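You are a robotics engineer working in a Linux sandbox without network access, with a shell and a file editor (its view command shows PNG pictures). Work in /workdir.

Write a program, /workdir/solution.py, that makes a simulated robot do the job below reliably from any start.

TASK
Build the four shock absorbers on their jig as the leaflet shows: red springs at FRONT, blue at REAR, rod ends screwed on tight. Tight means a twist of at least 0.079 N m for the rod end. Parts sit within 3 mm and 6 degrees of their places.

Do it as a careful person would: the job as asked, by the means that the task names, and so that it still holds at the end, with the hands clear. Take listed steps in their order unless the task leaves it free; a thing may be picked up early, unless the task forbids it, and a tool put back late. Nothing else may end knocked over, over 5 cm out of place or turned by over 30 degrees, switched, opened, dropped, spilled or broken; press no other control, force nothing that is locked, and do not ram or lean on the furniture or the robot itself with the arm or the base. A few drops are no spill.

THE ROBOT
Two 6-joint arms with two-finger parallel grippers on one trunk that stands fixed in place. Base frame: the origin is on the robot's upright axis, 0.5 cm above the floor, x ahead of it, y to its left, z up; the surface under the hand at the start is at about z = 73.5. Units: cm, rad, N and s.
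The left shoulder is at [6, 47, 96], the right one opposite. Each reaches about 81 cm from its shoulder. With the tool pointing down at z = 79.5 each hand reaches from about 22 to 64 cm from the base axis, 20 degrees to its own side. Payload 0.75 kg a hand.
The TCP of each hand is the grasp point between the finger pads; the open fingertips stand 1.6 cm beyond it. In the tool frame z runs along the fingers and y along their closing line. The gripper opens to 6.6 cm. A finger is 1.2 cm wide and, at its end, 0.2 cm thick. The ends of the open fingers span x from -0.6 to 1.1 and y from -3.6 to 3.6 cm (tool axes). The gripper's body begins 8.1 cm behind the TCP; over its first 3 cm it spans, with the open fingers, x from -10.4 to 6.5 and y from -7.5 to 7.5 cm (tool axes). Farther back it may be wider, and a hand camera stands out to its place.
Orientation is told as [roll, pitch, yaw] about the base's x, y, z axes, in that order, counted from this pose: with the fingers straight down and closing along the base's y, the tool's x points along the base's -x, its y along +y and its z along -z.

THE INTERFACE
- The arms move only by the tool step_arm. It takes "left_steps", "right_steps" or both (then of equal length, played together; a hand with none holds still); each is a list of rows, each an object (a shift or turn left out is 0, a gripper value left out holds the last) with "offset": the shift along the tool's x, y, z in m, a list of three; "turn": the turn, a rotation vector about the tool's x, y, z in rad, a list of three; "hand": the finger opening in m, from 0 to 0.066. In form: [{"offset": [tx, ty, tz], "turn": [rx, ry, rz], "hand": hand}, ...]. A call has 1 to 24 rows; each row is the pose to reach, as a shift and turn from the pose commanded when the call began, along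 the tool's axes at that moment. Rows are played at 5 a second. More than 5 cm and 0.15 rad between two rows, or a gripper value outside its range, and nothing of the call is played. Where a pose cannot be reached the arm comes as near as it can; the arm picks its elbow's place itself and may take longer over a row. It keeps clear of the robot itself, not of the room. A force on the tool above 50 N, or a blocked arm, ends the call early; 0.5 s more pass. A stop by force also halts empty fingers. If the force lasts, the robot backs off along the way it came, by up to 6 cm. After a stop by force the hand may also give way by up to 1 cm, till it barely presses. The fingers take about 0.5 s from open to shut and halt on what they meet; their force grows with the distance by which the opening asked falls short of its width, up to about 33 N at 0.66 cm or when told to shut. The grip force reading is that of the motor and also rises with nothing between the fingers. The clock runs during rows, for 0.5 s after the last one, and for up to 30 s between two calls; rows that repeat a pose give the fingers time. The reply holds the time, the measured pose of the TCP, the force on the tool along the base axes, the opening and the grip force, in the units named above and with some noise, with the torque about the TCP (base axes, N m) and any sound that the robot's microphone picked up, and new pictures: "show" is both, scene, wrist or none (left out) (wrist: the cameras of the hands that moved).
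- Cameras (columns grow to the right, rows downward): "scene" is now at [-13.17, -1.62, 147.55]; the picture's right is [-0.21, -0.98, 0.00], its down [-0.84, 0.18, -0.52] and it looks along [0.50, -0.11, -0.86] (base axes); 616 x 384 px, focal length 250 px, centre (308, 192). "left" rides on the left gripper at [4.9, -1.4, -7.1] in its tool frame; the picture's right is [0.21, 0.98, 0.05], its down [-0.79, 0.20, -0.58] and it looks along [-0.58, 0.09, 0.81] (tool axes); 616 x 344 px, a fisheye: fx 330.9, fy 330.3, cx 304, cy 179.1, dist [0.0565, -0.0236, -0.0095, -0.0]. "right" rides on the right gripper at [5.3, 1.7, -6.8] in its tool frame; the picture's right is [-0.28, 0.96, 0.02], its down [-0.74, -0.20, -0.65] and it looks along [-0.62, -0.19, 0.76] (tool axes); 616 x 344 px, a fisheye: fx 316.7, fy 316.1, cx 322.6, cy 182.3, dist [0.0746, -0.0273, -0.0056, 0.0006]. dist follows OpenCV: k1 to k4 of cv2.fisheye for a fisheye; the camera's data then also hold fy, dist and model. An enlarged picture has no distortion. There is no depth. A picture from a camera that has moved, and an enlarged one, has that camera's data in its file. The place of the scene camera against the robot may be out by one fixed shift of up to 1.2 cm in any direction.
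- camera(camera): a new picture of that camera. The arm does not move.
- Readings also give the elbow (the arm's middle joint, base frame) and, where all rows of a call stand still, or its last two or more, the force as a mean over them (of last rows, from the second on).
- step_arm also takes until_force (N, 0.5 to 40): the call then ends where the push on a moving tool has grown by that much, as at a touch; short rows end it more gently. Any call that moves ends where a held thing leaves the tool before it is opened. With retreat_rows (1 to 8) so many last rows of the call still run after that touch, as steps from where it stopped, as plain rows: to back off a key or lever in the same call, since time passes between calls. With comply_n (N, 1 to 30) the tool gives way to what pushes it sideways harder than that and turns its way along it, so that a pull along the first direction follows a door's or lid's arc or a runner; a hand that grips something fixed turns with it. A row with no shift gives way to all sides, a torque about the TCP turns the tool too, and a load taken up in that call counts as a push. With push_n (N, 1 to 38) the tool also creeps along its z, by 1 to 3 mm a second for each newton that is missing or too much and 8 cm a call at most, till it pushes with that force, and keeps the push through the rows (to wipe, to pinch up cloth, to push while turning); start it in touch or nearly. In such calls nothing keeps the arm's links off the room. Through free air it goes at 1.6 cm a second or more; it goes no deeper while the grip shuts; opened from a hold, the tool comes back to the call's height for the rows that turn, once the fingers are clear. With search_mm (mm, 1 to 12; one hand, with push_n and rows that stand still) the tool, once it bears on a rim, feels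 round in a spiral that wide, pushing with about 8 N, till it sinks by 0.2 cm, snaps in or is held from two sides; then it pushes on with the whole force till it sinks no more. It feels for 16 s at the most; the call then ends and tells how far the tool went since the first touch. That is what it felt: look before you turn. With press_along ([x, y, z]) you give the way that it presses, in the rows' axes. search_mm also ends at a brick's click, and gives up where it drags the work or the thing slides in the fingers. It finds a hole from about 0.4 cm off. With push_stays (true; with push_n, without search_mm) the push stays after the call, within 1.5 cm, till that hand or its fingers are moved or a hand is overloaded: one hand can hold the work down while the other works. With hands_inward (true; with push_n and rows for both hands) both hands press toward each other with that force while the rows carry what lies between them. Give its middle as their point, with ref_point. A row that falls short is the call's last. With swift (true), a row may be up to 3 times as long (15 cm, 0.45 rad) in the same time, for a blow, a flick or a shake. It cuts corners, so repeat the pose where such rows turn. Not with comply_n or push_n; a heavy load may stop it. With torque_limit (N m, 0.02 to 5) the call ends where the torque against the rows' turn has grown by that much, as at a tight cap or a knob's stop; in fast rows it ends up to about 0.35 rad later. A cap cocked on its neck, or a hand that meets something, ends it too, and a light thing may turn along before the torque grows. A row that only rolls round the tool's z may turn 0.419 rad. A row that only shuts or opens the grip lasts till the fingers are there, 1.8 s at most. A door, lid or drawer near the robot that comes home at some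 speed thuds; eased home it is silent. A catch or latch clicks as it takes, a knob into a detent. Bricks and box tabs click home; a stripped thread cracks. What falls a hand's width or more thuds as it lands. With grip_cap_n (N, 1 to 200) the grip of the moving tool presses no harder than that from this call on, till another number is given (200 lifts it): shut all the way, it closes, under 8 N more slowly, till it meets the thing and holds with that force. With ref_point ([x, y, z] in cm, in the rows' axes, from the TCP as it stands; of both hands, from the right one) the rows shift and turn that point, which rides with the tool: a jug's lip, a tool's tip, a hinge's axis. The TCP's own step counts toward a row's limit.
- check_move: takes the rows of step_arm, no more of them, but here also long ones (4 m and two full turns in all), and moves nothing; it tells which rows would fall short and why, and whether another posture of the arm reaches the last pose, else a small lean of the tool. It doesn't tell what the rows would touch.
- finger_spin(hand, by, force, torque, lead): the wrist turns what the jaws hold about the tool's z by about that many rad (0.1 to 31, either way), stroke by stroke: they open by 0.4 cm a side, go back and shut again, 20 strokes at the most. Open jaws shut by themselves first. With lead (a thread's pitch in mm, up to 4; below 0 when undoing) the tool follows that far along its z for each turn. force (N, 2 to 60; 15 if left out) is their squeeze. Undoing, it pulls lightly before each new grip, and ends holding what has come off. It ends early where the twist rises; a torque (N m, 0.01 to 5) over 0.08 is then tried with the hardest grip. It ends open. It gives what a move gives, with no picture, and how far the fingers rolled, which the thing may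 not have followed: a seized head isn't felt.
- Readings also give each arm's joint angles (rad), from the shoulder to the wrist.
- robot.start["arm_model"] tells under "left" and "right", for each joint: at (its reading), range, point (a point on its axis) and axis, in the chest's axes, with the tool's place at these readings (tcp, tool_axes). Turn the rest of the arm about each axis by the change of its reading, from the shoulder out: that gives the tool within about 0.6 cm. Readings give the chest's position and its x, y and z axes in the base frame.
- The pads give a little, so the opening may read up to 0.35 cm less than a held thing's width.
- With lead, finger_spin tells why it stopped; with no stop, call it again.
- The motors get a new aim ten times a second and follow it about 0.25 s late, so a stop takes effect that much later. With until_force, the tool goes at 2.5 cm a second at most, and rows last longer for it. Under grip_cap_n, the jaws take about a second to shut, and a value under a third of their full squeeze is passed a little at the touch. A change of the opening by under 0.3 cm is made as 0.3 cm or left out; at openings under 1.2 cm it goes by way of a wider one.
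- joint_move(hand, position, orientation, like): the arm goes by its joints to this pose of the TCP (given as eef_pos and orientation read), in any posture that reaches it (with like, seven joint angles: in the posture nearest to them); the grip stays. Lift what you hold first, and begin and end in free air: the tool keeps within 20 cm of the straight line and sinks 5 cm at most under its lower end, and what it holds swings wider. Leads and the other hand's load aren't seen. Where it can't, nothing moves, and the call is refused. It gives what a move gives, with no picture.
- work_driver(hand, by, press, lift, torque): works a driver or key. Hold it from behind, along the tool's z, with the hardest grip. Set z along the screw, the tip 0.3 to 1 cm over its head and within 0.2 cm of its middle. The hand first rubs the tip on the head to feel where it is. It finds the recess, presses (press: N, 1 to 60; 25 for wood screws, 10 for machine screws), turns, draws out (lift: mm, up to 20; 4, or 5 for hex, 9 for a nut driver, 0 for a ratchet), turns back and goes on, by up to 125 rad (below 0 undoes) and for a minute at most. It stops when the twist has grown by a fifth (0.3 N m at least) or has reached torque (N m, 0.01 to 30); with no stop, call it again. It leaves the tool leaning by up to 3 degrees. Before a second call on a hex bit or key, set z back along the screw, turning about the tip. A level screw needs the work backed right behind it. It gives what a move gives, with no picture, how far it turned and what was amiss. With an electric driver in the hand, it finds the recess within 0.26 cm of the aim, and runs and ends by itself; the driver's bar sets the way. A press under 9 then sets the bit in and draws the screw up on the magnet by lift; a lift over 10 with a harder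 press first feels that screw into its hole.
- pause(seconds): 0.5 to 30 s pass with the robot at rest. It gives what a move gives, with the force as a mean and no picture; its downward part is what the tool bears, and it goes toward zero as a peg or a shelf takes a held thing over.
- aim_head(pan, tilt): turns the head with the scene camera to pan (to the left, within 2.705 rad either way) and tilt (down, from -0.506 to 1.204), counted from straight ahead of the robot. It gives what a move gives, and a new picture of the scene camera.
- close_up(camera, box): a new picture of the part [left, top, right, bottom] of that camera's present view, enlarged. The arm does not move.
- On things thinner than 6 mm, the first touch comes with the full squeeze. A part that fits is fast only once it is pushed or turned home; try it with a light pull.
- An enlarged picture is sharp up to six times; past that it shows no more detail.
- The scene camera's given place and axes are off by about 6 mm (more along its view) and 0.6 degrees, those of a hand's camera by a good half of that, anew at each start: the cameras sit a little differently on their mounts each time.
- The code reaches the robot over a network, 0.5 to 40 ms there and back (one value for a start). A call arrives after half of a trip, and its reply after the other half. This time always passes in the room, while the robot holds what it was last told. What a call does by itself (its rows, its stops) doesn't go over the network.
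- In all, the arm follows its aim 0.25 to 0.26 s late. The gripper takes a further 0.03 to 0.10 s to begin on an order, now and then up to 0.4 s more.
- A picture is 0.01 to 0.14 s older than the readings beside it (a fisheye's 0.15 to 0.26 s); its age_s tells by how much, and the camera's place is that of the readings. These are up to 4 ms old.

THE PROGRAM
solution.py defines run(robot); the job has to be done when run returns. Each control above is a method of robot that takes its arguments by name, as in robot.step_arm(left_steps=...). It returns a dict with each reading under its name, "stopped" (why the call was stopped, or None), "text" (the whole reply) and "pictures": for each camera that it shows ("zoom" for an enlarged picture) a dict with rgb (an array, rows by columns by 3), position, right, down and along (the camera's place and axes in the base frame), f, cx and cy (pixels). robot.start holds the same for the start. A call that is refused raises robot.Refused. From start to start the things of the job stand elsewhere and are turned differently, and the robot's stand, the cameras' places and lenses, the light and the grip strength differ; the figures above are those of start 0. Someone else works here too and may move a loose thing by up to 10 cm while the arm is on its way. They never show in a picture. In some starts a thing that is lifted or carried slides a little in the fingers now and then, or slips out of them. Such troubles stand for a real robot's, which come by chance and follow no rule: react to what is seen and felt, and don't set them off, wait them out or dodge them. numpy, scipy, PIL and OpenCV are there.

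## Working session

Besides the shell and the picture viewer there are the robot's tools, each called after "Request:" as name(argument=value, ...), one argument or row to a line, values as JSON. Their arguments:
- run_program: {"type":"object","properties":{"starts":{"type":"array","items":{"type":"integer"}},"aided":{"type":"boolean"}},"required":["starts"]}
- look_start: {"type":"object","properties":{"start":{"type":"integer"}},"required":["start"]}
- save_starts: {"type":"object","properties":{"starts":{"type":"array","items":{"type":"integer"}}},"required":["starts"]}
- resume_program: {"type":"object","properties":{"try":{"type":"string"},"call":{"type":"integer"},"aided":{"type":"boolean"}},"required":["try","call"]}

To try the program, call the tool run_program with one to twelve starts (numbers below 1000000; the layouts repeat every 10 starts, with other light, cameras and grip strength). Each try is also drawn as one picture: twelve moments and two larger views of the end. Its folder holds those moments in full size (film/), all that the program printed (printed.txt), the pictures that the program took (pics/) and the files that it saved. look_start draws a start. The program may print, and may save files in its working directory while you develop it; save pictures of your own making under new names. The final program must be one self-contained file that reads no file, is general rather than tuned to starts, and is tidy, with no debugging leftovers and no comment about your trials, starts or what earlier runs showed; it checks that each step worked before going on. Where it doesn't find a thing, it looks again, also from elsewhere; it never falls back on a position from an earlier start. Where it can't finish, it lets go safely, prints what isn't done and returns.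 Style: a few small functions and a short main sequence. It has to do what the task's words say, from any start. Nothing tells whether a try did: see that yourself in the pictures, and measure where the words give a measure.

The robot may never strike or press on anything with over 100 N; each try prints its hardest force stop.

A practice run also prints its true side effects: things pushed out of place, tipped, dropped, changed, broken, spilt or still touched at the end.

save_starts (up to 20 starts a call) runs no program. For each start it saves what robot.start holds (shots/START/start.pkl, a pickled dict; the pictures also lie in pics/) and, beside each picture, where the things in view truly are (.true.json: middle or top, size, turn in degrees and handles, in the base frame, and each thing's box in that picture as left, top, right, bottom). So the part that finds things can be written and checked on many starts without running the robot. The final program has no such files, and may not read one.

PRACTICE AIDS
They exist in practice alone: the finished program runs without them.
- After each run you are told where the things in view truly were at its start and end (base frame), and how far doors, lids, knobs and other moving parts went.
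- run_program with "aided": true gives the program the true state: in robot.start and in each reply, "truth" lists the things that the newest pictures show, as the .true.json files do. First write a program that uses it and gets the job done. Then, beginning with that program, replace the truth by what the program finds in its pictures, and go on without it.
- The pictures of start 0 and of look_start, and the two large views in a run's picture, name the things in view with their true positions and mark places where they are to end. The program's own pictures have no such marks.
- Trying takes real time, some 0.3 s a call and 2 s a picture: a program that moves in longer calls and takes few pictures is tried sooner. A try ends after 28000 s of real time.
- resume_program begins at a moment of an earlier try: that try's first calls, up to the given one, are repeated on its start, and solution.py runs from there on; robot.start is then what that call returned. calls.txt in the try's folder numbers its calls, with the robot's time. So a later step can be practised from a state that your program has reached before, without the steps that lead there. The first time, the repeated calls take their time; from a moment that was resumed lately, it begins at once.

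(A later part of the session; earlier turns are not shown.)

```bash
cd /workdir && cat src/50*.py src/55*.py src/60*.py
```

```text
# ---------------------------------------------------------------- calibration

ROUGH_TABLE = 74.0
WORK_AREA = grid(np.arange(24, 78, 3), np.arange(-68, 50, 3), [ROUGH_TABLE, ROUGH_TABLE + 6])
SIGHT_ANGLE = 0.4
# How far the six joints, the shoulder's place and the hand camera's axes are apt to be off.
ERROR_SIZES = [0.02, 0.007, 0.007, 0.1, 0.1, 0.1] + [1.0] * 3 + [0.006] * 3


def leaning(azimuth, lean):
    """Tool axes with the camera on the side of the azimuth and the hand leaning over to that side."""
    return rot_z(azimuth + np.pi) @ rot_y(-lean) @ FINGERS_DOWN


def viewpoint(arm, point, azimuth, elevation, distance):
    """The tool pose from which the hand camera sees the point past the fingertips."""
    axes = leaning(azimuth, np.pi / 2 - elevation - SIGHT_ANGLE)
    return pose(point + distance * rot_z(azimuth) @ rot_y(-elevation)[:, 0] - axes @ arm.mount[:3, 3], axes)


def parked(arm):
    return arm.inverse(pose(arm.shoulder + (17, 20 * arm.outward, 8), leaning(np.pi + 0.85 * arm.outward, 0)))


def calibrate_mount(arm):
    """Shifts the hand camera to where it sees its own fingers."""
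    view = arm.look(arm.fingers.point(0.5), 6)
    fingers, share = view.find(arm.fingers, 0.9, depth=0.7, sigma=(1, 1, 1, 0.002, 0.002, 0.002))
    return share, inv(fingers.pose) @ view.camera


def coloured(view):
    """Masks of what is red and what is blue."""
    red, green, blue = np.moveaxis(cv2.GaussianBlur(view.rgb, (0, 0), 1).astype(np.float32) + 3, 2, 0)
    return (red > 1.6 * green) & (red * blue > 1.3 * green ** 2), blue > 1.3 * red


def closed(mask, size):
    return cv2.morphologyEx(mask.astype(np.uint8), cv2.MORPH_CLOSE, np.ones((size, size)))


def find_jig(view):
    """The jig, from the pair of a red and a blue label that its outline fits best."""
    labels, found = [], []
    for mask in coloured(view):
        _, _, stats, middles = cv2.connectedComponentsWithStats(closed(mask, 21))
        areas = stats[:, cv2.CC_STAT_AREA]
        labels.append(view.on_level(middles[(areas > 900) & (areas < 7000)], ROUGH_TABLE + PLATE_THICKNESS))
    for front, rear in itertools.product(*labels):
        scale, axes = norm(front - rear) / 14, rot_z(heading(front - rear) - np.pi / 2)
        if 0.82 < scale < 1.25:
            jig = Thing(JIG, pose((front + rear) / 2 + 2.8 * scale * axes[:, 0], axes), scale)
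            found.append(view.find(jig, 1.5, depth=3, sigma=(3, 3, 3, 0.004, 0.004, 0.1)))
    jig, share = max(found, key=lambda fit: fit[1], default=(None, 0))
    if share < 0.5:
        raise Setback("the jig is not in view")
    return jig


def sight_jig(arm, jig):
    """Postures of the arm, each with the pose of its camera against the jig."""
    mounts, sightings = [calibrate_mount(arm)], []
    for turn, elevation, distance in ((0.1, 0.75, 42), (0.9, 0.7, 44), (0.5, 0.9, 36), (-0.4, 0.8, 40),
                                      (1.5, 0.95, 35), (0.5, 0.55, 38), (1.1, 0.95, 33), (-0.15, 0.9, 37),
                                      (1.4, 0.7, 44), (0.45, 0.7, 46), (1.0, 0.9, 38), (0.2, 0.9, 40)):
        posture = arm.inverse(viewpoint(arm, jig.middle, np.pi - turn * arm.outward, elevation, distance))
        if posture is None or len(sightings) == 6:
            continue
        arm.jump(posture)
        arm.rest()
        if len(mounts) < 3:
            mounts.append(calibrate_mount(arm))
            arm.mount = max(mounts, key=lambda fit: fit[0])[1]
        view = arm.look(jig.middle, 20)
        rolls = np.outer(span(0.1, 0.05), unit(jig.middle - view.camera[:3, 3]))
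        seen, share = max((view.find(jig.at(moved(jig.pose, turn=roll)), 8, [arm.fingers], 3, sigma=[5] * 6)
                           for roll in rolls), key=lambda fit: fit[1])
        seen, share = view.fit(seen, [arm.fingers], sigma=[5] * 6)
        if share > 0.55:
            sightings.append((arm.reading, inv(seen.pose) @ view.camera))
    arm.jump(parked(arm))
    if len(sightings) < 3:
        raise Setback(f"the {arm.side} camera does not find the jig")
    return sightings


def calibrate(arms, head, rough):
    """Finds the joints' offsets and the cameras' true poses, and returns the true jig."""
    sightings = [sight_jig(arm, rough) for arm in arms]
    mounts = [arm.mount for arm in arms]

    def jig_of(x):
        return Thing(JIG, pose(rough.pose[:3, 3] + x[:3], rot_z(heading(rough.pose[:, 0]) + x[3])),
                     rough.scale * (1 + x[4]))

    def misses(x):
        result = [x[5:] / np.tile(ERROR_SIZES, 2)]
        for arm, mount, seen, errors in zip(arms, mounts, sightings, x[5:].reshape(2, -1)):
            arm.offsets, arm.shift, arm.mount = errors[:6], errors[6:9], moved(mount, turn=errors[9:], about=UP)
            for reading, camera in seen:
                camera = jig_of(x).pose @ pose(camera[:3, 3] * (1 + x[4]), camera[:3, :3])
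                miss = inv(arm.forward(reading + arm.offsets)) @ camera @ inv(arm.mount)
                result += [(apply(miss, 15 * UP) - 15 * UP) / 0.07, rotvec(miss) / 0.003]
        return np.concatenate(result)

    solution = least_squares(misses, np.zeros(29), x_scale="jac", loss="soft_l1", f_scale=5, max_nfev=15).x
    solution = least_squares(misses, solution, x_scale="jac", loss="cauchy", f_scale=2, max_nfev=15).x
    if np.median(np.abs(misses(solution))) > 2:
        raise Setback("the hand cameras disagree about the jig")
    jig, camera = jig_of(solution), inv(rough.pose) @ head.whole.camera
    head.whole.camera[:] = jig.pose @ pose(camera[:3, 3] * jig.scale / rough.scale, camera[:3, :3])
    print("jig", jig.pose[:3, 3], round(jig.scale, 3), [len(s) for s in sightings], np.abs(misses(solution)).mean().round(2))  # dev
    return jig


# ---------------------------------------------------------------- finding the parts

COUNTS = {DAMPER: 4, RED_SPRING: 2, BLUE_SPRING: 2, CUP: 4, COLLAR: 4, ROD_END: 4}
LEAST_SCORES = {DAMPER: 0.76, RED_SPRING: 0.72, BLUE_SPRING: 0.72, CUP: 0.98, COLLAR: 0.92, ROD_END: 0.82}
# The tilts and rolls at which the parts usually rest, and those at which they may after a fall.
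UPRIGHT, LYING = (0, 0), (np.pi / 2, 0)
USUAL_RESTS = dict.fromkeys(COUNTS, [UPRIGHT]) | {CUP: [UPRIGHT, (np.pi, 0)], ROD_END: [UPRIGHT, (1.71, 0), (1.5, 1.57)]}
FALLEN_RESTS = dict.fromkeys(COUNTS, [LYING]) | {DAMPER: [(1.63, 0)], ROD_END: [(1.2, 0), (2.2, 0), (1.6, 0.8), (1.6, -0.8)]}
TABLE_MAP = np.arange(18, 90, 0.5), np.arange(-78, 58, 0.5)


class Colours:
    """Masks, at half size, of where a picture has the colour of each kind of part, judged against the table."""

    def __init__(self, view):
        self.view = view
        small = cv2.pyrDown(view.rgb)
        table = cv2.medianBlur(np.pad(small[::8, ::8], ((20, 20), (20, 20), (0, 0)), "reflect"), 41)[20:-20, 20:-20]
        self.yellowness = np.log((small[..., 0] + 2.0) / (small[..., 2] + 2.0))
        tint = np.log((small + 2.0) / (cv2.resize(table, small.shape[1::-1]) + 2.0))
        red, green, blue = np.moveaxis(tint, 2, 0)
        yellow = closed((red - blue > 0.25) & (green - blue > 0.15), 7)
        dark = closed((green < -0.4) & (2 * red - blue < -0.8) & (blue - red < 1), 7)
        _, labels, stats, _ = cv2.connectedComponentsWithStats(dark)
        self.masks = {DAMPER: yellow, CUP: yellow,
                      RED_SPRING: closed((red - green > 0.35) & (red + blue - 2 * green > 0.2), 15),
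                      BLUE_SPRING: closed((blue - red > 0.75) & (blue > -0.3), 15),
                      COLLAR: closed((blue - red > 0.1) & (blue > -0.4), 17),
                      ROD_END: dark * (stats[labels, cv2.CC_STAT_AREA] < 1200)}
        self.rough = closed(cv2.morphologyEx(tint, cv2.MORPH_GRADIENT, np.ones((3, 3))).max(2) > 0.2, 9)

    def sample(self, image, points):
        columns, rows = np.clip(self.view.project(points) // 2, 0, np.array(image.shape[::-1]) - 1).astype(int).T
        return image[rows, columns]

    def cover(self, things, margin=0):
        """The mask of what the things cover."""
        mask = np.zeros_like(self.rough)
        for thing in things:
            hull = cv2.convexHull(np.round(self.view.project(self.view.outline(thing)[0]) / 2).astype(np.int32))
            cv2.polylines(cv2.fillConvexPoly(mask, hull, 1), [hull], True, 1, 2 * margin + 1)
        return mask

    def spots(self, shape, known):
        """Pixels all over the unexplained patches of the part's colour, from the likeliest on."""
        mask = cv2.pyrDown((self.masks[shape] > self.cover(known, 1)).astype(np.float32))
        response = (mask > 0.5) * (1 + cv2.GaussianBlur(mask, (0, 0), 2.5) - cv2.GaussianBlur(mask, (0, 0), 6))
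        for _ in range(400):
            _, best, _, pixel = cv2.minMaxLoc(response)
            if best > 0:
                cv2.circle(response, pixel, int(4 + shape.height), 0, -1)
                yield 4 * np.array(pixel)

    def score(self, part, share):
        """The share of its outline that is seen, and half as much for a patch of its colour that has this outline."""
        mask, inside = self.masks[part.shape], self.cover([part])
        patch = mask & self.cover([part], 10)
        return share + 0.5 * cv2.countNonZero(patch & inside) / (cv2.countNonZero(patch | inside) + 1)


def resting_poses(shape, rests):
    """The ways in which the shape can rest on the level 0."""
    for angle, roll in rests:
        axes = rot([angle, 0, 0]) @ rot_z(roll)
        across = np.sqrt(1.0001 - (shape.edges[:, 3:6] @ axes[2]) ** 2)
        lowest = np.min(shape.edges[:, :3] @ axes[2] - np.abs(shape.edges[:, 6]) * across)
        if shape is DAMPER and not angle:
            lowest -= STAND_FLOOR
        for turn in AZIMUTHS if np.sin(angle) > 0.1 else AZIMUTHS[:12 if shape is ROD_END else 1]:
            yield pose(-lowest * UP, rot_z(turn) @ axes)


def refine(colours, part, known):
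    """The resting part fitted to the picture, and its score."""
    near = [thing for thing in known if norm(thing.middle - part.middle) < 10]
    shifts = grid(span(0.5, 0.07), span(0.35, 0.07), [0])
    part = part.at(moved(part.pose, shifts[colours.view.scan(part, shifts, 1, near).argmax()]))
    part, share = colours.view.fit(part, near, 2, (0.3, 0.3, 0.01, 0.005, 0.005, 0.1), part.middle)
    return part, colours.score(part, share)


def guesses_at(bench, view, shape, pixel, frames):
    """The part near the pixel in each of the resting poses, with how well it meets the picture's edges."""
    floor, across = bench.floor(view.on_level(pixel, bench.table + 1.6)[0]), span(0.9 + 0.25 * shape.height, 0.13)
    shifts, guesses = grid(across, across, [0]), []
    for frame in frames:
        part = Thing(shape, pose(frame[:3, 3] * bench.scale + floor * UP, frame[:3, :3]), bench.scale)
        part = part.at(moved(part.pose, view.on_level(pixel, part.middle[2])[0] - part.middle))
        scores = view.scan(part, shifts, 2)
        guesses.append((part.at(moved(part.pose, shifts[scores.argmax()])), scores.max()))
    return guesses


def best_first(pairs):
    return sorted(pairs, key=lambda pair: -pair[1])


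def distinct(found, known, least):
    """The finds with at least that score, the best first, that keep out of each other and of the known parts."""
    parts = []
    for part, score in best_first(found):
        if score > least and all(gap(part.balls, other.balls) > -0.7 for other in known + parts):
            parts.append(part)
    return parts


def search(bench, colours, shape, rests):
    """Adds the missing parts of this shape that the picture shows to the loose ones."""
    view, frames, known, found = colours.view, list(resting_poses(shape, rests)), bench.parts(), []
    sockets = [Thing(SOCKET, bench.jig.pose @ pose(place * bench.scale), bench.scale) for place in SOCKET_PLACES]
    pixels = [pixel for pixel in colours.spots(shape, known + sockets)
              if bench.on_top(view.on_level(pixel, bench.table + 2)[0])]
    for pixel in pixels[:25 + 100 // len(frames)]:
        guesses = best_first(guesses_at(bench, view, shape, pixel, frames))[:5]
        found += [refine(colours, part, known) for part, _ in guesses]
        if len(distinct(found, known, LEAST_SCORES[shape] + 0.12)) >= bench.missing(shape):
            break
    SCORES.extend((p, dict(found)[p]) for p in distinct(found, known, 0))  # dev
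    bench.loose += distinct(found, known, LEAST_SCORES[shape])[:bench.missing(shape)]


def find_strip(bench, view):
    places = np.array([place for place in grid(*TABLE_MAP, [bench.table]) if bench.on_top(place)])
    guesses = []
    for turn in np.arange(0, np.pi, 0.07):
        strip = Thing(STRIP, pose(places.mean(0), rot_z(turn)), bench.scale)
        scores = view.scan(strip, places - places.mean(0), 5, samples=40)
        guesses.append((strip.at(pose(places[scores.argmax()], rot_z(turn))), scores.max()))
    fits = [view.find(strip, 1, sigma=(1, 1, 1, 0.001, 0.001, 0.1)) for strip, _ in best_first(guesses)[:8]]
    strip, share = best_first(fits)[0]
    strip = strip.at(pose(view.on_level(view.project(strip.point(0)), bench.table)[0], strip.pose[:3, :3]))
    print("strip", strip.pose[:3, 3], np.array([f[1] for f in fits]))  # dev
    return [strip] if share > 0.45 else []


def table_top(bench, colours):
    """A map of the table as far as it shows: its wood is more yellow than the leaflets and the jig's plate."""
    yellowness = colours.sample(colours.yellowness, grid(*TABLE_MAP, [bench.table])).reshape(len(TABLE_MAP[0]), -1)
    plate = colours.sample(colours.yellowness, apply(bench.jig.pose, grid([2.8], span(12, 1), [0])))
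    wood = yellowness > (np.median(plate) + np.median(yellowness[10:90, 60:200])) / 2
    outlines, _ = cv2.findContours(1 - closed(~wood, 3), cv2.RETR_EXTERNAL, cv2.CHAIN_APPROX_SIMPLE)
    top = cv2.fillPoly(np.zeros(wood.shape, np.uint8), [max(outlines, key=cv2.contourArea)], 1)
    return binary_fill_holes(closed(top, 11))


def leaflets(bench):
    """Balls along the boards that lean back from where the table's far side is hidden."""
    ends = len(bench.top) - 1 - bench.top[::-1].argmax(0)
    ends = TABLE_MAP[0][ends]
    feet = [(x, y) for x, beside, y in zip(ends[::4], ends[1::4], TABLE_MAP[1][::4]) if 58 < x < 84 and abs(x - beside) < 2]
    return obstacle([(x + 2 + 0.5 * height, y, bench.table + height, 1.8) for x, y in feet for height in range(1, 30, 3)])


def clutter(bench, colours):
    """Balls on all else that lies on the table."""
    rough = colours.rough > colours.cover([bench.jig, *bench.strips, *bench.parts()], 7)
    rough = cv2.dilate(1 - closed(~rough, 2), np.ones((9, 9)))
    points = grid(TABLE_MAP[0][::3], TABLE_MAP[1][::3], [bench.table + 0.9])
    found = (colours.sample(rough, points) > 0) & binary_erosion(bench.top, iterations=4)[::3, ::3].ravel()
    return obstacle([(*point, 1.1) for point in points[found]])


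def survey(bench, view):
    """Checks the known loose parts in the overview and looks for the missing ones."""
    colours = Colours(view)
    if bench.top is None:
        bench.top = table_top(bench, colours)
        bench.fixtures.append(leaflets(bench))
    if not any(view.fit(strip, reach=2)[1] > 0.45 for strip in bench.strips):
        bench.strips = find_strip(bench, view)
    bench.loose = [part for part in bench.loose if refine(colours, part, bench.parts([part]))[1] > LEAST_SCORES[part.shape]]
    for shape, rests in (*USUAL_RESTS.items(), *FALLEN_RESTS.items()):
        if bench.missing(shape):
            search(bench, colours, shape, rests)
    bench.clutter = clutter(bench, colours)


SCORES = []  # dev
# ---------------------------------------------------------------- the bench and free paths

ROBOT_DECK = obstacle([*row_of_balls((15, -70, 80.5, 3), (15, 70, 80.5, 3), 47),
                       *[(6, y, z, 8) for y in (47, -47) for z in (86, 95)]])


class Bench:
    """The robot and all that is known of the table before it."""

    def __init__(self, arms, head, jig):
        self.arms, self.head, self.jig, self.scale = arms, head, jig, jig.scale
        self.table, self.top, self.clutter = jig.point(-PLATE_THICKNESS)[2], None, obstacle([])
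        self.loose, self.strips, self.fixtures = [], [], [ROBOT_DECK]
        self.stacks = [[] for _ in SOCKET_PLACES]

    def other(self, arm):
        return self.arms[arm is self.arms[0]]

    def parts(self, but=()):
        return [part for part in itertools.chain(self.loose, *self.stacks) if part not in but]

    def things(self, but=()):
        return [self.jig, self.clutter, *self.strips, *self.fixtures, *self.parts(but)]

    def missing(self, shape):
        return COUNTS[shape] - sum(part.shape is shape for part in self.parts() + [a.load for a in self.arms if a.load])

    def on_top(self, point):
        row, column = (int(2 * (x - axis[0]) + 0.5) for x, axis in zip(point, TABLE_MAP))
        return 0 <= row < self.top.shape[0] and 0 <= column < self.top.shape[1] and self.top[row, column]

    def floor(self, point):
        """The height of what a part rests on there."""
        for thing, height in (self.jig, PLATE_THICKNESS), *((strip, STRIP_HEIGHT) for strip in self.strips):
            if thing.contains(np.array([*point[:2], self.table + 0.3])):
                return self.table + height * self.scale
        return self.table

    def room(self, arm, width, things, load=None):
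        """A function that tells how much of the wanted room the arm has in a posture. Fingertips need least."""
        obstacles, hand = np.vstack([thing.balls for thing in things]), fingers_shape(width).balls
        obstacles = obstacles[norm(obstacles[:, :3] - arm.shoulder, axis=1) < 88]
        if load is not None:
            hand = np.vstack([hand, load.balls])

        def clearance(q, extra=0.0):
            balls = arm.balls(q, hand)
            centres, radii = balls[:, :3], balls[:, 3]
            beside = (cdist(centres, obstacles[:, :3]) - obstacles[:, 3]).min(1)
            below = centres[:, 2] - self.table + 0.5 * (radii < 0.7)
            return np.min((np.minimum(beside, below) - radii) / (extra + 0.35 + 0.5 * np.minimum(radii, 2)))
        return clearance

    def travel(self, arm, goal):
        """Takes the arm to a posture, lifting it as far as the way needs."""
        other = self.other(arm)
        things = [*self.things(), other.body(other.posture, other.width), *([other.held] if other.load else [])]
        room, ends = self.room(arm, arm.width, things, arm.load), np.array([arm.tool, arm.forward(goal)])[:, :3, 3]

        def lifted(q, angle):
            return np.clip(q + angle * np.array([0, -1, 0, 0, np.cos(q[3]), 0]) - arm.offsets, arm.low, arm.high) + arm.offsets

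        def margin(route):
            postures = [q for a, b in zip(route, route[1:]) for q in np.linspace(a, b, int(20 * norm(b - a)) + 4)]
            distances = [norm(ends - arm.forward(q)[:3, 3], axis=1).min() for q in postures]
            return min(room(q, min(3.5, 0.2 * far)) for q, far in zip(postures[1:], distances[1:]))

        routes = []
        for first, second in sorted(itertools.product((0, 0.12, 0.25, 0.45), repeat=2), key=sum):
            route = [lifted(q, angle) for q, angle in ((arm.posture, first), (goal, second)) if angle] + [goal]
            routes.append((route, margin([arm.posture, *route])))
            if routes[-1][1] >= min(1, room(goal)):
                break
        route, best = best_first(routes)[0]
        if best < 0.6: print("  narrow way", arm.side, round(best, 2), SPY.n)  # dev
        if best < 0:
            raise Setback(f"the {arm.side} arm finds no free way")
        for posture in route:
            arm.jump(posture)

    def park(self, arm):
        if norm(arm.posture - parked(arm)) > 0.1:
            self.travel(arm, parked(arm))

    def go(self, arm, tool):
        """Travels to a pose, sending the other arm away if it is idle and near."""
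        goal, other = arm.inverse(tool), self.other(arm)
        if goal is None:
            raise Setback(f"the {arm.side} arm cannot reach that far")
        way = np.vstack([arm.body(q, arm.width).balls for q in np.linspace(arm.posture, goal, 6)[1:]])
        if other.load is None and gap(way, other.body(other.posture, other.width).balls) < 7:
            self.park(other)
        self.travel(arm, goal)

    def watch(self, arm, point, wanted, postures):
        """Brings the hand camera as near as it can to a view (azimuth, elevation, distance) of the point,
        out of the way of the other arm in these postures."""
        other = self.other(arm)
        bodies = [other.body(q, other.width + 1.5) for q in postures]
        room = self.room(arm, OPEN_WIDE, self.things() + bodies)
        screens = np.vstack([thing.balls for thing in self.parts() + bodies[:1]])
        screens = screens[norm((screens[:, :3] - point)[:, :2], axis=1) > 3.5]
        changes = grid(span(3.1, 0.2), np.arange(0, 0.7, 0.15), np.arange(0, 41, 8))
        drawbacks = norm([np.tan(changes[:, 0]), 0.2 * changes[:, 0], 2 * changes[:, 1], 0.025 * changes[:, 2]], axis=0)
        for change in changes[np.argsort(drawbacks)]:
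            tool = viewpoint(arm, point, *(change + wanted))
            posture, ray = arm.inverse(tool), row_of_balls((*point, 1.4), (*(tool @ arm.mount)[:3, 3], 0.5), 20)
            if posture is not None and gap(ray, screens) > 0 and room(posture, 3) > 1:
                arm.open(OPEN_WIDE)
                self.travel(arm, posture)
                if np.min(drawbacks[np.all(changes == change, 1)]) > 1: print("  watch", change)  # dev
                return arm.rest()
        raise Setback(f"the {arm.side} camera gets no view")
```

```bash
cd /workdir && cat src/7*.py; cat dev/spy.py dev/exp.py dev/m3.py dev/res.py
```

```text
# ---------------------------------------------------------------- choosing grasps
# A grasp pinches a part on its axis. It is an azimuth, a lean and a height in the part's frame.

LEANS = span(3.0, 0.15)
# For each kind of part: its width, how far the fingertips reach past the pinch, and the heights to pinch it at.
WIDTHS = {DAMPER: 2.0, COLLAR: 2.86, RED_SPRING: 2.6, BLUE_SPRING: 2.6, CUP: 2.8, ROD_END: 1.35}
BITES = {DAMPER: 0.7, COLLAR: 0.3, RED_SPRING: 0.7, BLUE_SPRING: 0.7, CUP: 0.35, ROD_END: 0.35}
PINCHES = {DAMPER: (6.1, 3.2), COLLAR: (0.45,), RED_SPRING: (3.4, 0.9), BLUE_SPRING: (3.4, 0.9), CUP: (0.55,),
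           ROD_END: (1.85, 0.4)}


def opening(part):
    return WIDTHS[part.shape] * part.scale + (0.9 if part.shape is ROD_END else 1.3)


def backed(tool, distance):
    return tool @ pose(-distance * UP)


def spun(frame, angle):
    return frame @ pose(rotation=rot_z(angle))


def hand_at(part, azimuth, lean, height):
    """The tool pose of a grasp."""
    axes = part.pose[:3, :3] @ leaning(azimuth, lean)
    return pose(part.point(height) - axes @ (0.35 - 0.3 * axes[2, 0], 0, 1.6 - BITES[part.shape]), axes)


def carrying(arm, frame):
    """The tool pose that brings the held part to the pose."""
    return frame @ inv(arm.load.pose)


def penalty(margin):
    return max(1 / margin - 1, 0) if margin > 0 else np.inf


def strains(arm, room, tools):
    """For each pose of a path, how hard it is: 0 unless near a joint's limit, a straight wrist or an obstacle."""
    q = None
    for tool in tools:
        q = arm.inverse(tool, q)
        if q is None:
            yield np.inf
            return
        angles = q - arm.offsets
        yield (penalty(np.minimum(angles - arm.low, arm.high - angles).min() / 0.2 - 0.2)
               + penalty(min(abs(q[4]), abs(angles[4])) / 0.25 - 0.8) + penalty(room(q)))


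def strain(arm, room, tools):
    worst = 0
    for value in strains(arm, room, tools):
        worst = max(worst, value)
        if worst == np.inf:
            break
    return worst


def approach(tool):
    return [tool, backed(tool, 6), backed(tool, 3), raised(tool, 3)]


def grasp_costs(arm, room, part, height, wishes=0.0, path=approach, level=0.14):
    """The wishes for each azimuth and lean, plus the strain of the path there. A slight lean is best."""
    costs = np.zeros((len(AZIMUTHS), len(LEANS))) + wishes
    for i, j in np.argwhere(costs < np.inf):
        tool = hand_at(part, AZIMUTHS[i], LEANS[j], height)
        if tool[2, 2] > 0.2 or abs(tool[2, 1]) > level:
            costs[i, j] = np.inf
        else:
            costs[i, j] += strain(arm, room, path(tool)) + 0.6 * abs(np.arctan2(-tool[2, 0], -tool[2, 2]) - 0.4)
    return costs


def cheapest(costs, height):
    """The least cost and its grasp."""
    i, j = np.unravel_index(costs.argmin(), costs.shape)
    return costs[i, j], (AZIMUTHS[i], LEANS[j], height)


def slant(shape, height):
    """The cost of each azimuth: a rod end's head is taken by its faces, else by its narrow sides."""
    if shape is not ROD_END or height < 1:
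        return 0.0
    return np.tile([0, 0.5, 2, np.inf, np.inf, np.inf, 1, np.inf, np.inf, np.inf, 2, 0.5], 2)[:, None]


def plan_pick(bench, arm, part, wishes, height, things=None):
    """The cost and the grasp for picking up a loose part."""
    if norm(part.middle - arm.shoulder) > sum(arm.links):
        return np.inf, None
    room = bench.room(arm, opening(part), things or bench.things([part]))
    return cheapest(grasp_costs(arm, room, part, height, wishes + slant(part.shape, height)), height)


# ---------------------------------------------------------------- taking and leaving parts

def sight(arm, thing, radius, others=(), depth=0.0, sigma=(1, 1, 1, 0.01, 0.01, 0.1)):
    """The thing where this hand camera sees it."""
    view = arm.look(thing.middle, max(0.45 * thing.shape.height, 1.6) * thing.scale + radius + 0.4)
    found, share = view.find(thing, radius, [arm.fingers, *others], depth, sigma=sigma)
    if share < 0.3:
        raise Setback(f"the {thing.shape.name} is not where it was expected")
    return found


def inspect_load(arm, radius=0.5):
    """Finds how the part sits in the fingers."""
    held = sight(arm, arm.held, radius, sigma=(0.2, 0.2, 0.2, 0.03, 0.03, 0.1))
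    arm.load = held.at(inv(arm.tool) @ held.pose)


def take(bench, arm, part, grasp):
    """Comes up to the part, looking at it twice on the way, and shuts the fingers on it."""
    arm.grip(opening(part) + 1)
    bench.travel(arm, arm.inverse(backed(hand_at(part, *grasp), 5)))
    arm.rest()
    part = sight(arm, part, 1.5, depth=1)
    arm.slide(backed(hand_at(part, *grasp), 2.5))
    arm.grip(opening(part))
    part = sight(arm, part, 0.3)
    arm.settle(hand_at(part, *grasp))
    miss = (arm.tool - hand_at(part, *grasp))[:3, 3]  # dev
    arm.grip(0)
    print("take", arm.side, part.shape.name, np.degrees(grasp[:2]).round(), part.pose[:3, 3], "miss", miss, arm.width)  # dev
    if arm.width < 0.3:
        raise Setback(f"the {arm.side} hand missed the {part.shape.name}")
    arm.load = part.at(inv(arm.tool) @ part.pose)


def pick(bench, arm, part, grasp):
    take(bench, arm, part, grasp)
    bench.loose.remove(part)
    arm.slide(raised(arm.tool, 3))
    inspect_load(arm)


def leave(arm, distance=4):
    """Lets go of the part and backs away from it."""
    part = arm.held
    arm.grip(opening(part))
    arm.load = None
    arm.slide(backed(arm.tool, distance), 1.5)
    return part


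# ---------------------------------------------------------------- fitting parts

# Heights above the jig's plate: where each part's foot comes to sit, and where it first has to be steered in.
SEAT_HEIGHTS = {DAMPER: 0.1, COLLAR: 2.3, RED_SPRING: 3.2, BLUE_SPRING: 3.2, CUP: 8.7, ROD_END: 10.3}
MOUTH_HEIGHTS = {DAMPER: 1.3, COLLAR: 7.1, RED_SPRING: 7.1, BLUE_SPRING: 7.1, CUP: 10.7, ROD_END: 10.7}
ROD_TIP = 10.7


def seat_of(bench, shape, socket, height=None):
    place = SOCKET_PLACES[socket] + (SEAT_HEIGHTS[shape] if height is None else height) * UP
    return Thing(shape, bench.jig.pose @ pose(place * bench.scale, rot_z(np.pi / 2)), bench.scale)


def carrying(arm, frame):
    """The tool pose that brings the held part to the pose."""
    return frame @ inv(arm.load.pose)


def sight_mouth(bench, arm, camera, socket, mouth):
    """The held part, and the mouth that it is to enter, as one of the hand cameras sees them."""
    held, stack = arm.held, bench.stacks[socket]
    view = camera.look((mouth + held.point(min(held.shape.height, 4))) / 2, 3.6 if stack else 5)
    hands = [arm.fingers, camera.fingers]
    held, share = view.find(held, 0.25 if camera is arm else 0.8, hands + stack, sigma=(0.2, 0.2, 0.2, 0.02, 0.02, 0.05))
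    shift = held.middle - arm.held.middle
    around = [thing.at(moved(thing.pose, shift)) for thing in stack or [bench.jig]]
    top, top_share = view.find(around[-1], 0.6, [*hands, held, *around[:-1]], sigma=[0.2] * 3 + [0.004] * 3, centre=mouth)
    change = top.pose @ inv(around[-1].pose)
    if len(stack) > 1:
        damper = around[0].at(change @ around[0].pose)
        damper, _ = view.find(damper, 0.1, [*hands, held, top], sigma=(0.05, 0.05, 0.01, 0.001, 0.001, 0.001), centre=mouth)
        change = damper.pose @ inv(around[0].pose)
    return held, apply(change, mouth + shift), min(share, top_share)


def find_mouth(bench, arm, socket, height):
    """The point of the socket's axis at that height, measured against the held part by both hand cameras."""
    rough = seat_of(bench, DAMPER, socket, height).pose[:3, 3]
    if bench.stacks[socket]:
        rough = bench.stacks[socket][0].point(height - SEAT_HEIGHTS[DAMPER])
    weights, sums = np.zeros((3, 3)), np.zeros(3)
    for camera in (arm, bench.other(arm)):
        held, mouth, share = sight_mouth(bench, arm, camera, socket, rough)
        if camera is arm:
            arm.load = held.at(inv(arm.tool) @ held.pose)
        ray = unit(mouth - (camera.tool @ camera.mount)[:3, 3])
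        across = unit(np.cross(ray, UP))
        axes = np.array([across / 0.01, np.cross(ray, across) / (0.06 if camera is arm else 0.02), ray / 0.3])
        weights += share ** 2 * axes.T @ axes
        sums += share ** 2 * axes.T @ axes @ (mouth - held.pose[:3, 3])
        print("   ", camera.side[0], held.pose[:3, 3] - mouth, round(share, 2), end="")  # dev
    print("  =>", -np.linalg.solve(weights, sums), "tilt", np.degrees(tilt(arm.held.pose)).round(1), SPY.n)  # dev
    return arm.held.pose[:3, 3] + np.linalg.solve(weights, sums)


def steer_in(bench, arm, socket, axes):
    """Lowers the held part onto its mouth, lifting and aiming again until it goes in. Returns the mouth's pose."""
    height, depth = MOUTH_HEIGHTS[arm.load.shape], 0.25 if arm.load.shape is ROD_END else 0.6
    mouth = pose(find_mouth(bench, arm, socket, height), axes)
    for _ in range(8):
        arm.settle(carrying(arm, raised(mouth, 0.3)), 0.1, 3)
        mouth = pose(find_mouth(bench, arm, socket, height), axes)
        if norm((arm.held.pose - mouth)[:2, 3]) > 0.13:
            continue
        arm.slide(carrying(arm, raised(mouth, -depth - 0.2)), 0.25, free=False)
        miss = arm.held.pose[:3, 3] - find_mouth(bench, arm, socket, height)
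        print("  peck", (arm.held.pose - mouth)[:3, 3])  # dev
        if miss[2] < -0.6 * depth and norm(miss[:2]) < 0.25:
            return pose(arm.held.pose[:3, 3] - miss, axes)
    raise Setback(f"the {arm.load.shape.name} does not go in")


def fit(bench, arm, socket, turns=AZIMUTHS):
    """Brings the held part over the socket and lowers it into its place."""
    shape, stack, scale = arm.load.shape, bench.stacks[socket], bench.scale
    clearance = bench.room(arm, opening(arm.load), bench.things(stack))
    above = (ROD_TIP if stack else SOCKET_HEIGHT) + 1.5
    heights = [above, MOUTH_HEIGHTS[shape], max(SEAT_HEIGHTS[shape], 5.5 * (shape is COLLAR))]

    def tools(turn):
        path = [carrying(arm, seat_of(bench, shape, socket, height).pose @ pose(rotation=rot_z(turn))) for height in heights]
        return [*path, backed(path[-1], 4)]

    turn = max(turns, key=lambda turn: ease(arm, clearance, tools(turn)) + 0.1 * ease(arm, clearance, tools(turn - 1)[-1:]) + 0.1 * ease(arm, clearance, tools(turn - 0.5)[-1:]))
    path = tools(turn)
    print("fit", arm.side, shape.name, socket, "ease", round(ease(arm, clearance, path), 2), "az", np.degrees(heading(path[0][:, 0])).round(), arm.inverse(path[1]))  # dev
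    if ease(arm, clearance, path) <= 0:
        raise Setback(f"the {arm.side} arm cannot bring the {shape.name} to its place")
    mouth = path[1] @ arm.load.pose
    bench.travel(arm, arm.inverse(raised(path[0], 1)))
    other = bench.other(arm)
    side = path[0][:3, 1] * np.sign(path[0][:3, 1] @ (other.shoulder - mouth[:3, 3]))
    bench.watch(other, mouth[:3, 3], heading(side), 0.15 if stack else 0.3, 22)
    arm.slide(path[0])
    if stack and MOUTH_HEIGHTS[shape] < ROD_TIP:
        tip = pose(find_mouth(bench, arm, socket, ROD_TIP), mouth[:3, :3])
        arm.slide(carrying(arm, raised(tip, 0.5)))
        arm.slide(carrying(arm, raised(tip, -2.6)))
    mouth = steer_in(bench, arm, socket, mouth[:3, :3])
    if shape is not ROD_END:
        depths = np.linspace(SEAT_HEIGHTS[shape] + 0.6 * (shape is COLLAR), heights[-1], 4) - heights[1]
        goals = [carrying(arm, raised(mouth, depth * scale - 0.1)) for depth in depths]
        goal = next((tool for tool in goals if ease(arm, clearance, [tool, backed(tool, 4)]) > 0.2), goals[-1])
        arm.slide(goal, 0.5, free=False)
        print("  down", (arm.tool - goal)[:3, 3])  # dev


# ---------------------------------------------------------------- dampers

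def meeting_place(bench):
    return np.array([34, -2, bench.table + 13])


def present(bench, arm):
    """Holds the damper upright between the arms."""
    clearance = bench.room(arm, arm.width, bench.things(), arm.load)
    tools = [carrying(arm, pose(meeting_place(bench), rot_z(turn))) for turn in AZIMUTHS]
    tool = max(tools, key=lambda tool: ease(arm, clearance, [tool]) + 0.3 * tool[1, 0] * arm.outward)
    bench.travel(arm, arm.inverse(tool))


def read_eye(bench, arm):
    """Has the other hand's camera tell which way the eye of the held damper is turned."""
    other = bench.other(arm)
    bench.watch(other, arm.held.point(1), heading(other.shoulder - arm.held.middle), 0.0, 21)
    view = other.look(arm.held.point(1.5), 3)
    held, _ = view.find(arm.held, 1, [arm.fingers], sigma=(0.3, 0.3, 0.3, 0.01, 0.01, 0.001))
    fits = [view.fit(held.at(held.pose @ pose(rotation=rot_z(turn))), [arm.fingers], sigma=(0.1, 0.1, 0.1, 0.01, 0.01, 0.2))
            for turn in AZIMUTHS[:12]]
    held, share = max(fits, key=lambda fit: fit[1])
    rec("eye", view=pack(view), found=pt(held), share=share, cam=other.side)  # dev
    print("eye", np.array([f[1] for f in fits]))  # dev
    arm.load = arm.load.at(arm.load.pose @ pose(rotation=rot_z(heading((inv(arm.held.pose) @ held.pose)[:, 0]))))


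def hand_over(bench, giver, wishes, height):
    """Passes the damper to the other hand, in a grasp that rates well among the wishes."""
    taker, options = bench.other(giver), []
    own = bench.room(giver, opening(giver.load), bench.things(), giver.load)
    for turn in AZIMUTHS:
        part = giver.load.at(pose(meeting_place(bench), rot_z(turn)))
        tool = carrying(giver, part.pose)
        rate = ease(giver, own, [tool, backed(tool, 6)])
        if rate > 0 and tool[1, 0] * giver.outward > 0.3 * norm(tool[:2, 0]):
            hand = Thing(Shape("hand", [np.zeros(7)], [], giver.balls(giver.inverse(tool), fingers_shape(opening(part)).balls)), pose(), 1)
            rates = rate_grasps(taker, bench.room(taker, opening(part), [*bench.things(), hand]), part, 0, height, wishes > 0)
            rates = np.minimum(np.minimum(rates, rate), wishes) + 0.1 * (rates + wishes - 2)
            options.append((rates.max(), tool, best_grasp(rates)))
    rate, tool, grasp = max(options, key=lambda option: option[0])
    print("hand over", round(rate, 2))  # dev
    bench.travel(giver, giver.inverse(tool))
    giver.rest()
    take(bench, taker, giver.held, (*grasp, height))
    leave(giver, 8)
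    inspect_load(taker)


# ---- development only
import pickle, time, traceback
REC = []; LIMIT = 600; IDLE = 90
def rec(tag, **kw):
    REC.append(dict(tag=tag, call=SPY.n, clock=SPY.clock, **kw))
class Spy:
    def __init__(s, robot):
        s._r = robot; s.start = robot.start; s.Refused = robot.Refused; s.n = 0; s.truth = []; s.clock = 0; s.seen = []; s.calls = []
    def __getattr__(s, name):
        def call(**kw):
            s.n += 1; s.last = time.time(); r = getattr(s._r, name)(**kw); s.clock = r.get('clock', s.clock)
            if r.get('pictures') and r.get('truth') is not None: s.truth = r['truth']; s.seen += r['truth']
            if name == 'close_up': s.cam = kw['camera']
            else: s.calls.append((s.n, name, kw, {k: v for k, v in r.items() if k not in ('pictures', 'truth')}))
            return r
        return call
def pack(v):
    if not hasattr(v, 'packed'): v.packed = dict(png=cv2.imencode('.jpg', v.rgb, [cv2.IMWRITE_JPEG_QUALITY, 95, cv2.IMWRITE_JPEG_SAMPLING_FACTOR, cv2.IMWRITE_JPEG_SAMPLING_FACTOR_444])[1], f=v.focal, cx=v.centre[0], cy=v.centre[1], camera=v.camera.copy())
    return v.packed
def pt(t): return (t.shape.name if t.shape.name != 'fingers' else 2 * abs(t.shape.edges[80, 1]) + .02, t.pose.copy(), t.scale)
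_find = View.find
def find_spy(s, thing, radius, others=(), depth=0.0, **o):
    r = _find(s, thing, radius, others, depth, **o)
    rec('find', view=pack(s), cam=SPY.cam, thing=pt(thing), found=pt(r[0]), share=r[1], others=[pt(t) for t in others], radius=radius, depth=depth, o=o, truth=SPY.truth)
    return r
View.find = find_spy
def state(b):
    arms = [{k: (pt(v) if isinstance(v, Thing) else v) for k, v in vars(a).items() if k not in ('robot', 'reply')} for a in b.arms]
    return pickle.dumps(dict(arms=arms, lens=b.head.lens, cam=b.head.whole.camera, jig=pt(b.jig), table=b.table, loose=[pt(t) for t in b.loose], fixtures=[pt(t) for t in b.fixtures], stacks=[[pt(t) for t in s] for s in b.stacks], n=SPY.n))
def mark(b, name): rec('mark', name=name, state=state(b)); print('--', name, 'call', SPY.n, 't', round(SPY.clock))
def ut(p): return p and Thing({s.name: s for s in globals().values() if isinstance(s, Shape)}[p[0]] if isinstance(p[0], str) else fingers_shape(p[0]), p[1].copy(), p[2])
def restore(robot, text):
    import base64, zlib
    s = pickle.loads(zlib.decompress(base64.b64decode(text))); b = Bench.__new__(Bench); b.arms = []; SPY.n = s['n']; r = robot.start
    for d in s['arms']:
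        a = Arm.__new__(Arm); vars(a).update(d); a.robot = robot; a.load = ut(a.load); a.reply = r; a.lens['rgb'] = np.zeros((344, 616, 3), np.uint8); b.arms.append(a)
    b.head = Head.__new__(Head); b.head.robot = robot; b.head.lens = s['lens']; s['lens']['rgb'] = np.full((384, 616, 3), 128, np.uint8); b.head.whole = View(s['lens'], s['cam'])
    b.jig = ut(s['jig']); b.scale = b.jig.scale; b.table = s['table']; b.loose = [ut(p) for p in s['loose']]; b.fixtures = [ut(p) for p in s['fixtures']]; b.stacks = [[ut(p) for p in x] for x in s['stacks']]
    return b
def run(robot):
    global SPY
    np.set_printoptions(precision=2, suppress=True, linewidth=200)
    SPY = Spy(robot); t0 = time.time()
    SPY.last = t0
    import threading, _thread, os
    def dog():
        stop = threading.Event()
        while time.time() - SPY.last < IDLE and time.time() - t0 < LIMIT: stop.wait(2)
        _thread.interrupt_main(); stop.wait(20); os._exit(1)
    threading.Thread(target=dog, daemon=True).start()
    try: main(SPY)
    except BaseException: print(traceback.format_exc()[-700:])
    finally:
        pickle.dump((REC, SPY.calls), open('log.pkl', 'wb')); print('real time', round(time.time() - t0), 'cpu', round(time.process_time()), 'sim', round(SPY.clock))
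NAMES={'damper':DAMPER,'preload collar':COLLAR,'red coil spring':RED_SPRING,'blue coil spring':BLUE_SPRING,'yellow spring cup':CUP,'rod end':ROD_END}
def from_truth(b,robot):
    for t in {(t['name'],*t['centre']):t for t in robot.start['truth']+robot.seen}.values():
        if t['name'] in NAMES and not t['tilt']:
            b.loose.append(Thing(NAMES[t['name']],pose((*t['centre'][:2],t['foot_top_z'][0]),rot_z(np.radians(t['yaw']))),b.scale))
    z=min(t.pose[2,3] for t in b.loose); print('table',round(b.table,2),z,len(b.loose))
    for t in b.loose: t.pose[2,3]+=b.table-z
def shot(tag,cam,point,r,**kw):
    v=cam.look(point,r); rec(tag,view=pack(v),point=point,side=getattr(cam,'side','scene'),**kw); return v
def seat_rates(b,arm,shape,k,h=None):
    s=seat_of(b,shape,k,max(SEAT_HEIGHTS[shape],5.5*(shape is COLLAR)))
    return rate_grasps(arm,b.room(arm,opening(s),b.things(b.stacks[k])),s,3 if shape is DAMPER else 13-SEAT_HEIGHTS[shape],h)
def done(b,arm,k):
    p=leave(arm); o=b.other(arm); st=b.stacks[k]
    e=seat_of(b,p.shape,k); v=o.look(e.middle,6); f,q=v.find(e,.8,[arm.fingers,*st],sigma=[.2]*3+[.01]*3); print('seated',(f.pose-e.pose)[:3,3],round(q,2))
    st.append(e); b.travel(arm,parked(arm)); b.travel(o,parked(o)); mark(b,p.shape.name)
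def main(robot):
    b=Bench(robot); from_truth(b,robot); L,R=b.arms; k=3
    for t in b.loose: t.pose=b.overview.find(t,2,sigma=(1,1,.01,.001,.001,.001))[0].pose; t.pose[2,3]=b.table+.62*(t.shape is DAMPER)
    REC.clear(); print([(np.degrees(a.offsets),a.shift) for a in b.arms]); mark(b,'calibrated')
    p=min((t for t in b.loose if t.shape is DAMPER),key=lambda t:norm(t.middle-L.shoulder))
    r=rate_grasps(L,b.room(L,opening(p),b.things([p])),p,3); pick(b,L,p,best_grasp(r*(LEANS>.7)))
    present(b,L); read_eye(b,L); mark(b,'eye')
    w=seat_rates(b,R,DAMPER,k,3.2); hand_over(b,L,np.maximum(w,np.roll(w,12,0)),3.2); L.grip(6.6); b.travel(L,parked(L)); mark(b,'handed')
    fit(b,R,k,(0,np.pi)); done(b,R,k)
    for shape in (COLLAR,BLUE_SPRING,CUP):
        p=min((t for t in b.loose if t.shape is shape),key=lambda t:norm(t.middle-R.shoulder))
        r=rate_grasps(R,b.room(R,opening(p),b.things([p])),p,3); r=np.minimum(r,seat_rates(b,R,shape,k).max(0))+.1*r; print(r.max())
        pick(b,R,p,best_grasp(r)); fit(b,R,k); done(b,R,k)
# usage: res.py runprefix markname -> dev/state.py
import sys,pickle,glob,zlib,base64
d=sorted(glob.glob('/workdir/runs/'+sys.argv[1]+'*/log.pkl'))[-1]; R,C=pickle.load(open(d,'rb'))
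m=[r for r in R if r['tag']=='mark' and r['name']==sys.argv[2]][-1]; s=pickle.loads(m['state'])
for l in [s['lens']]+[a['lens'] for a in s['arms']]: l['rgb']=None
open('/workdir/dev/state.py','w').write('STATE=%r\n'%base64.b64encode(zlib.compress(pickle.dumps(s))))
print('try',d.split('/')[-2],'call',s['n'])
```

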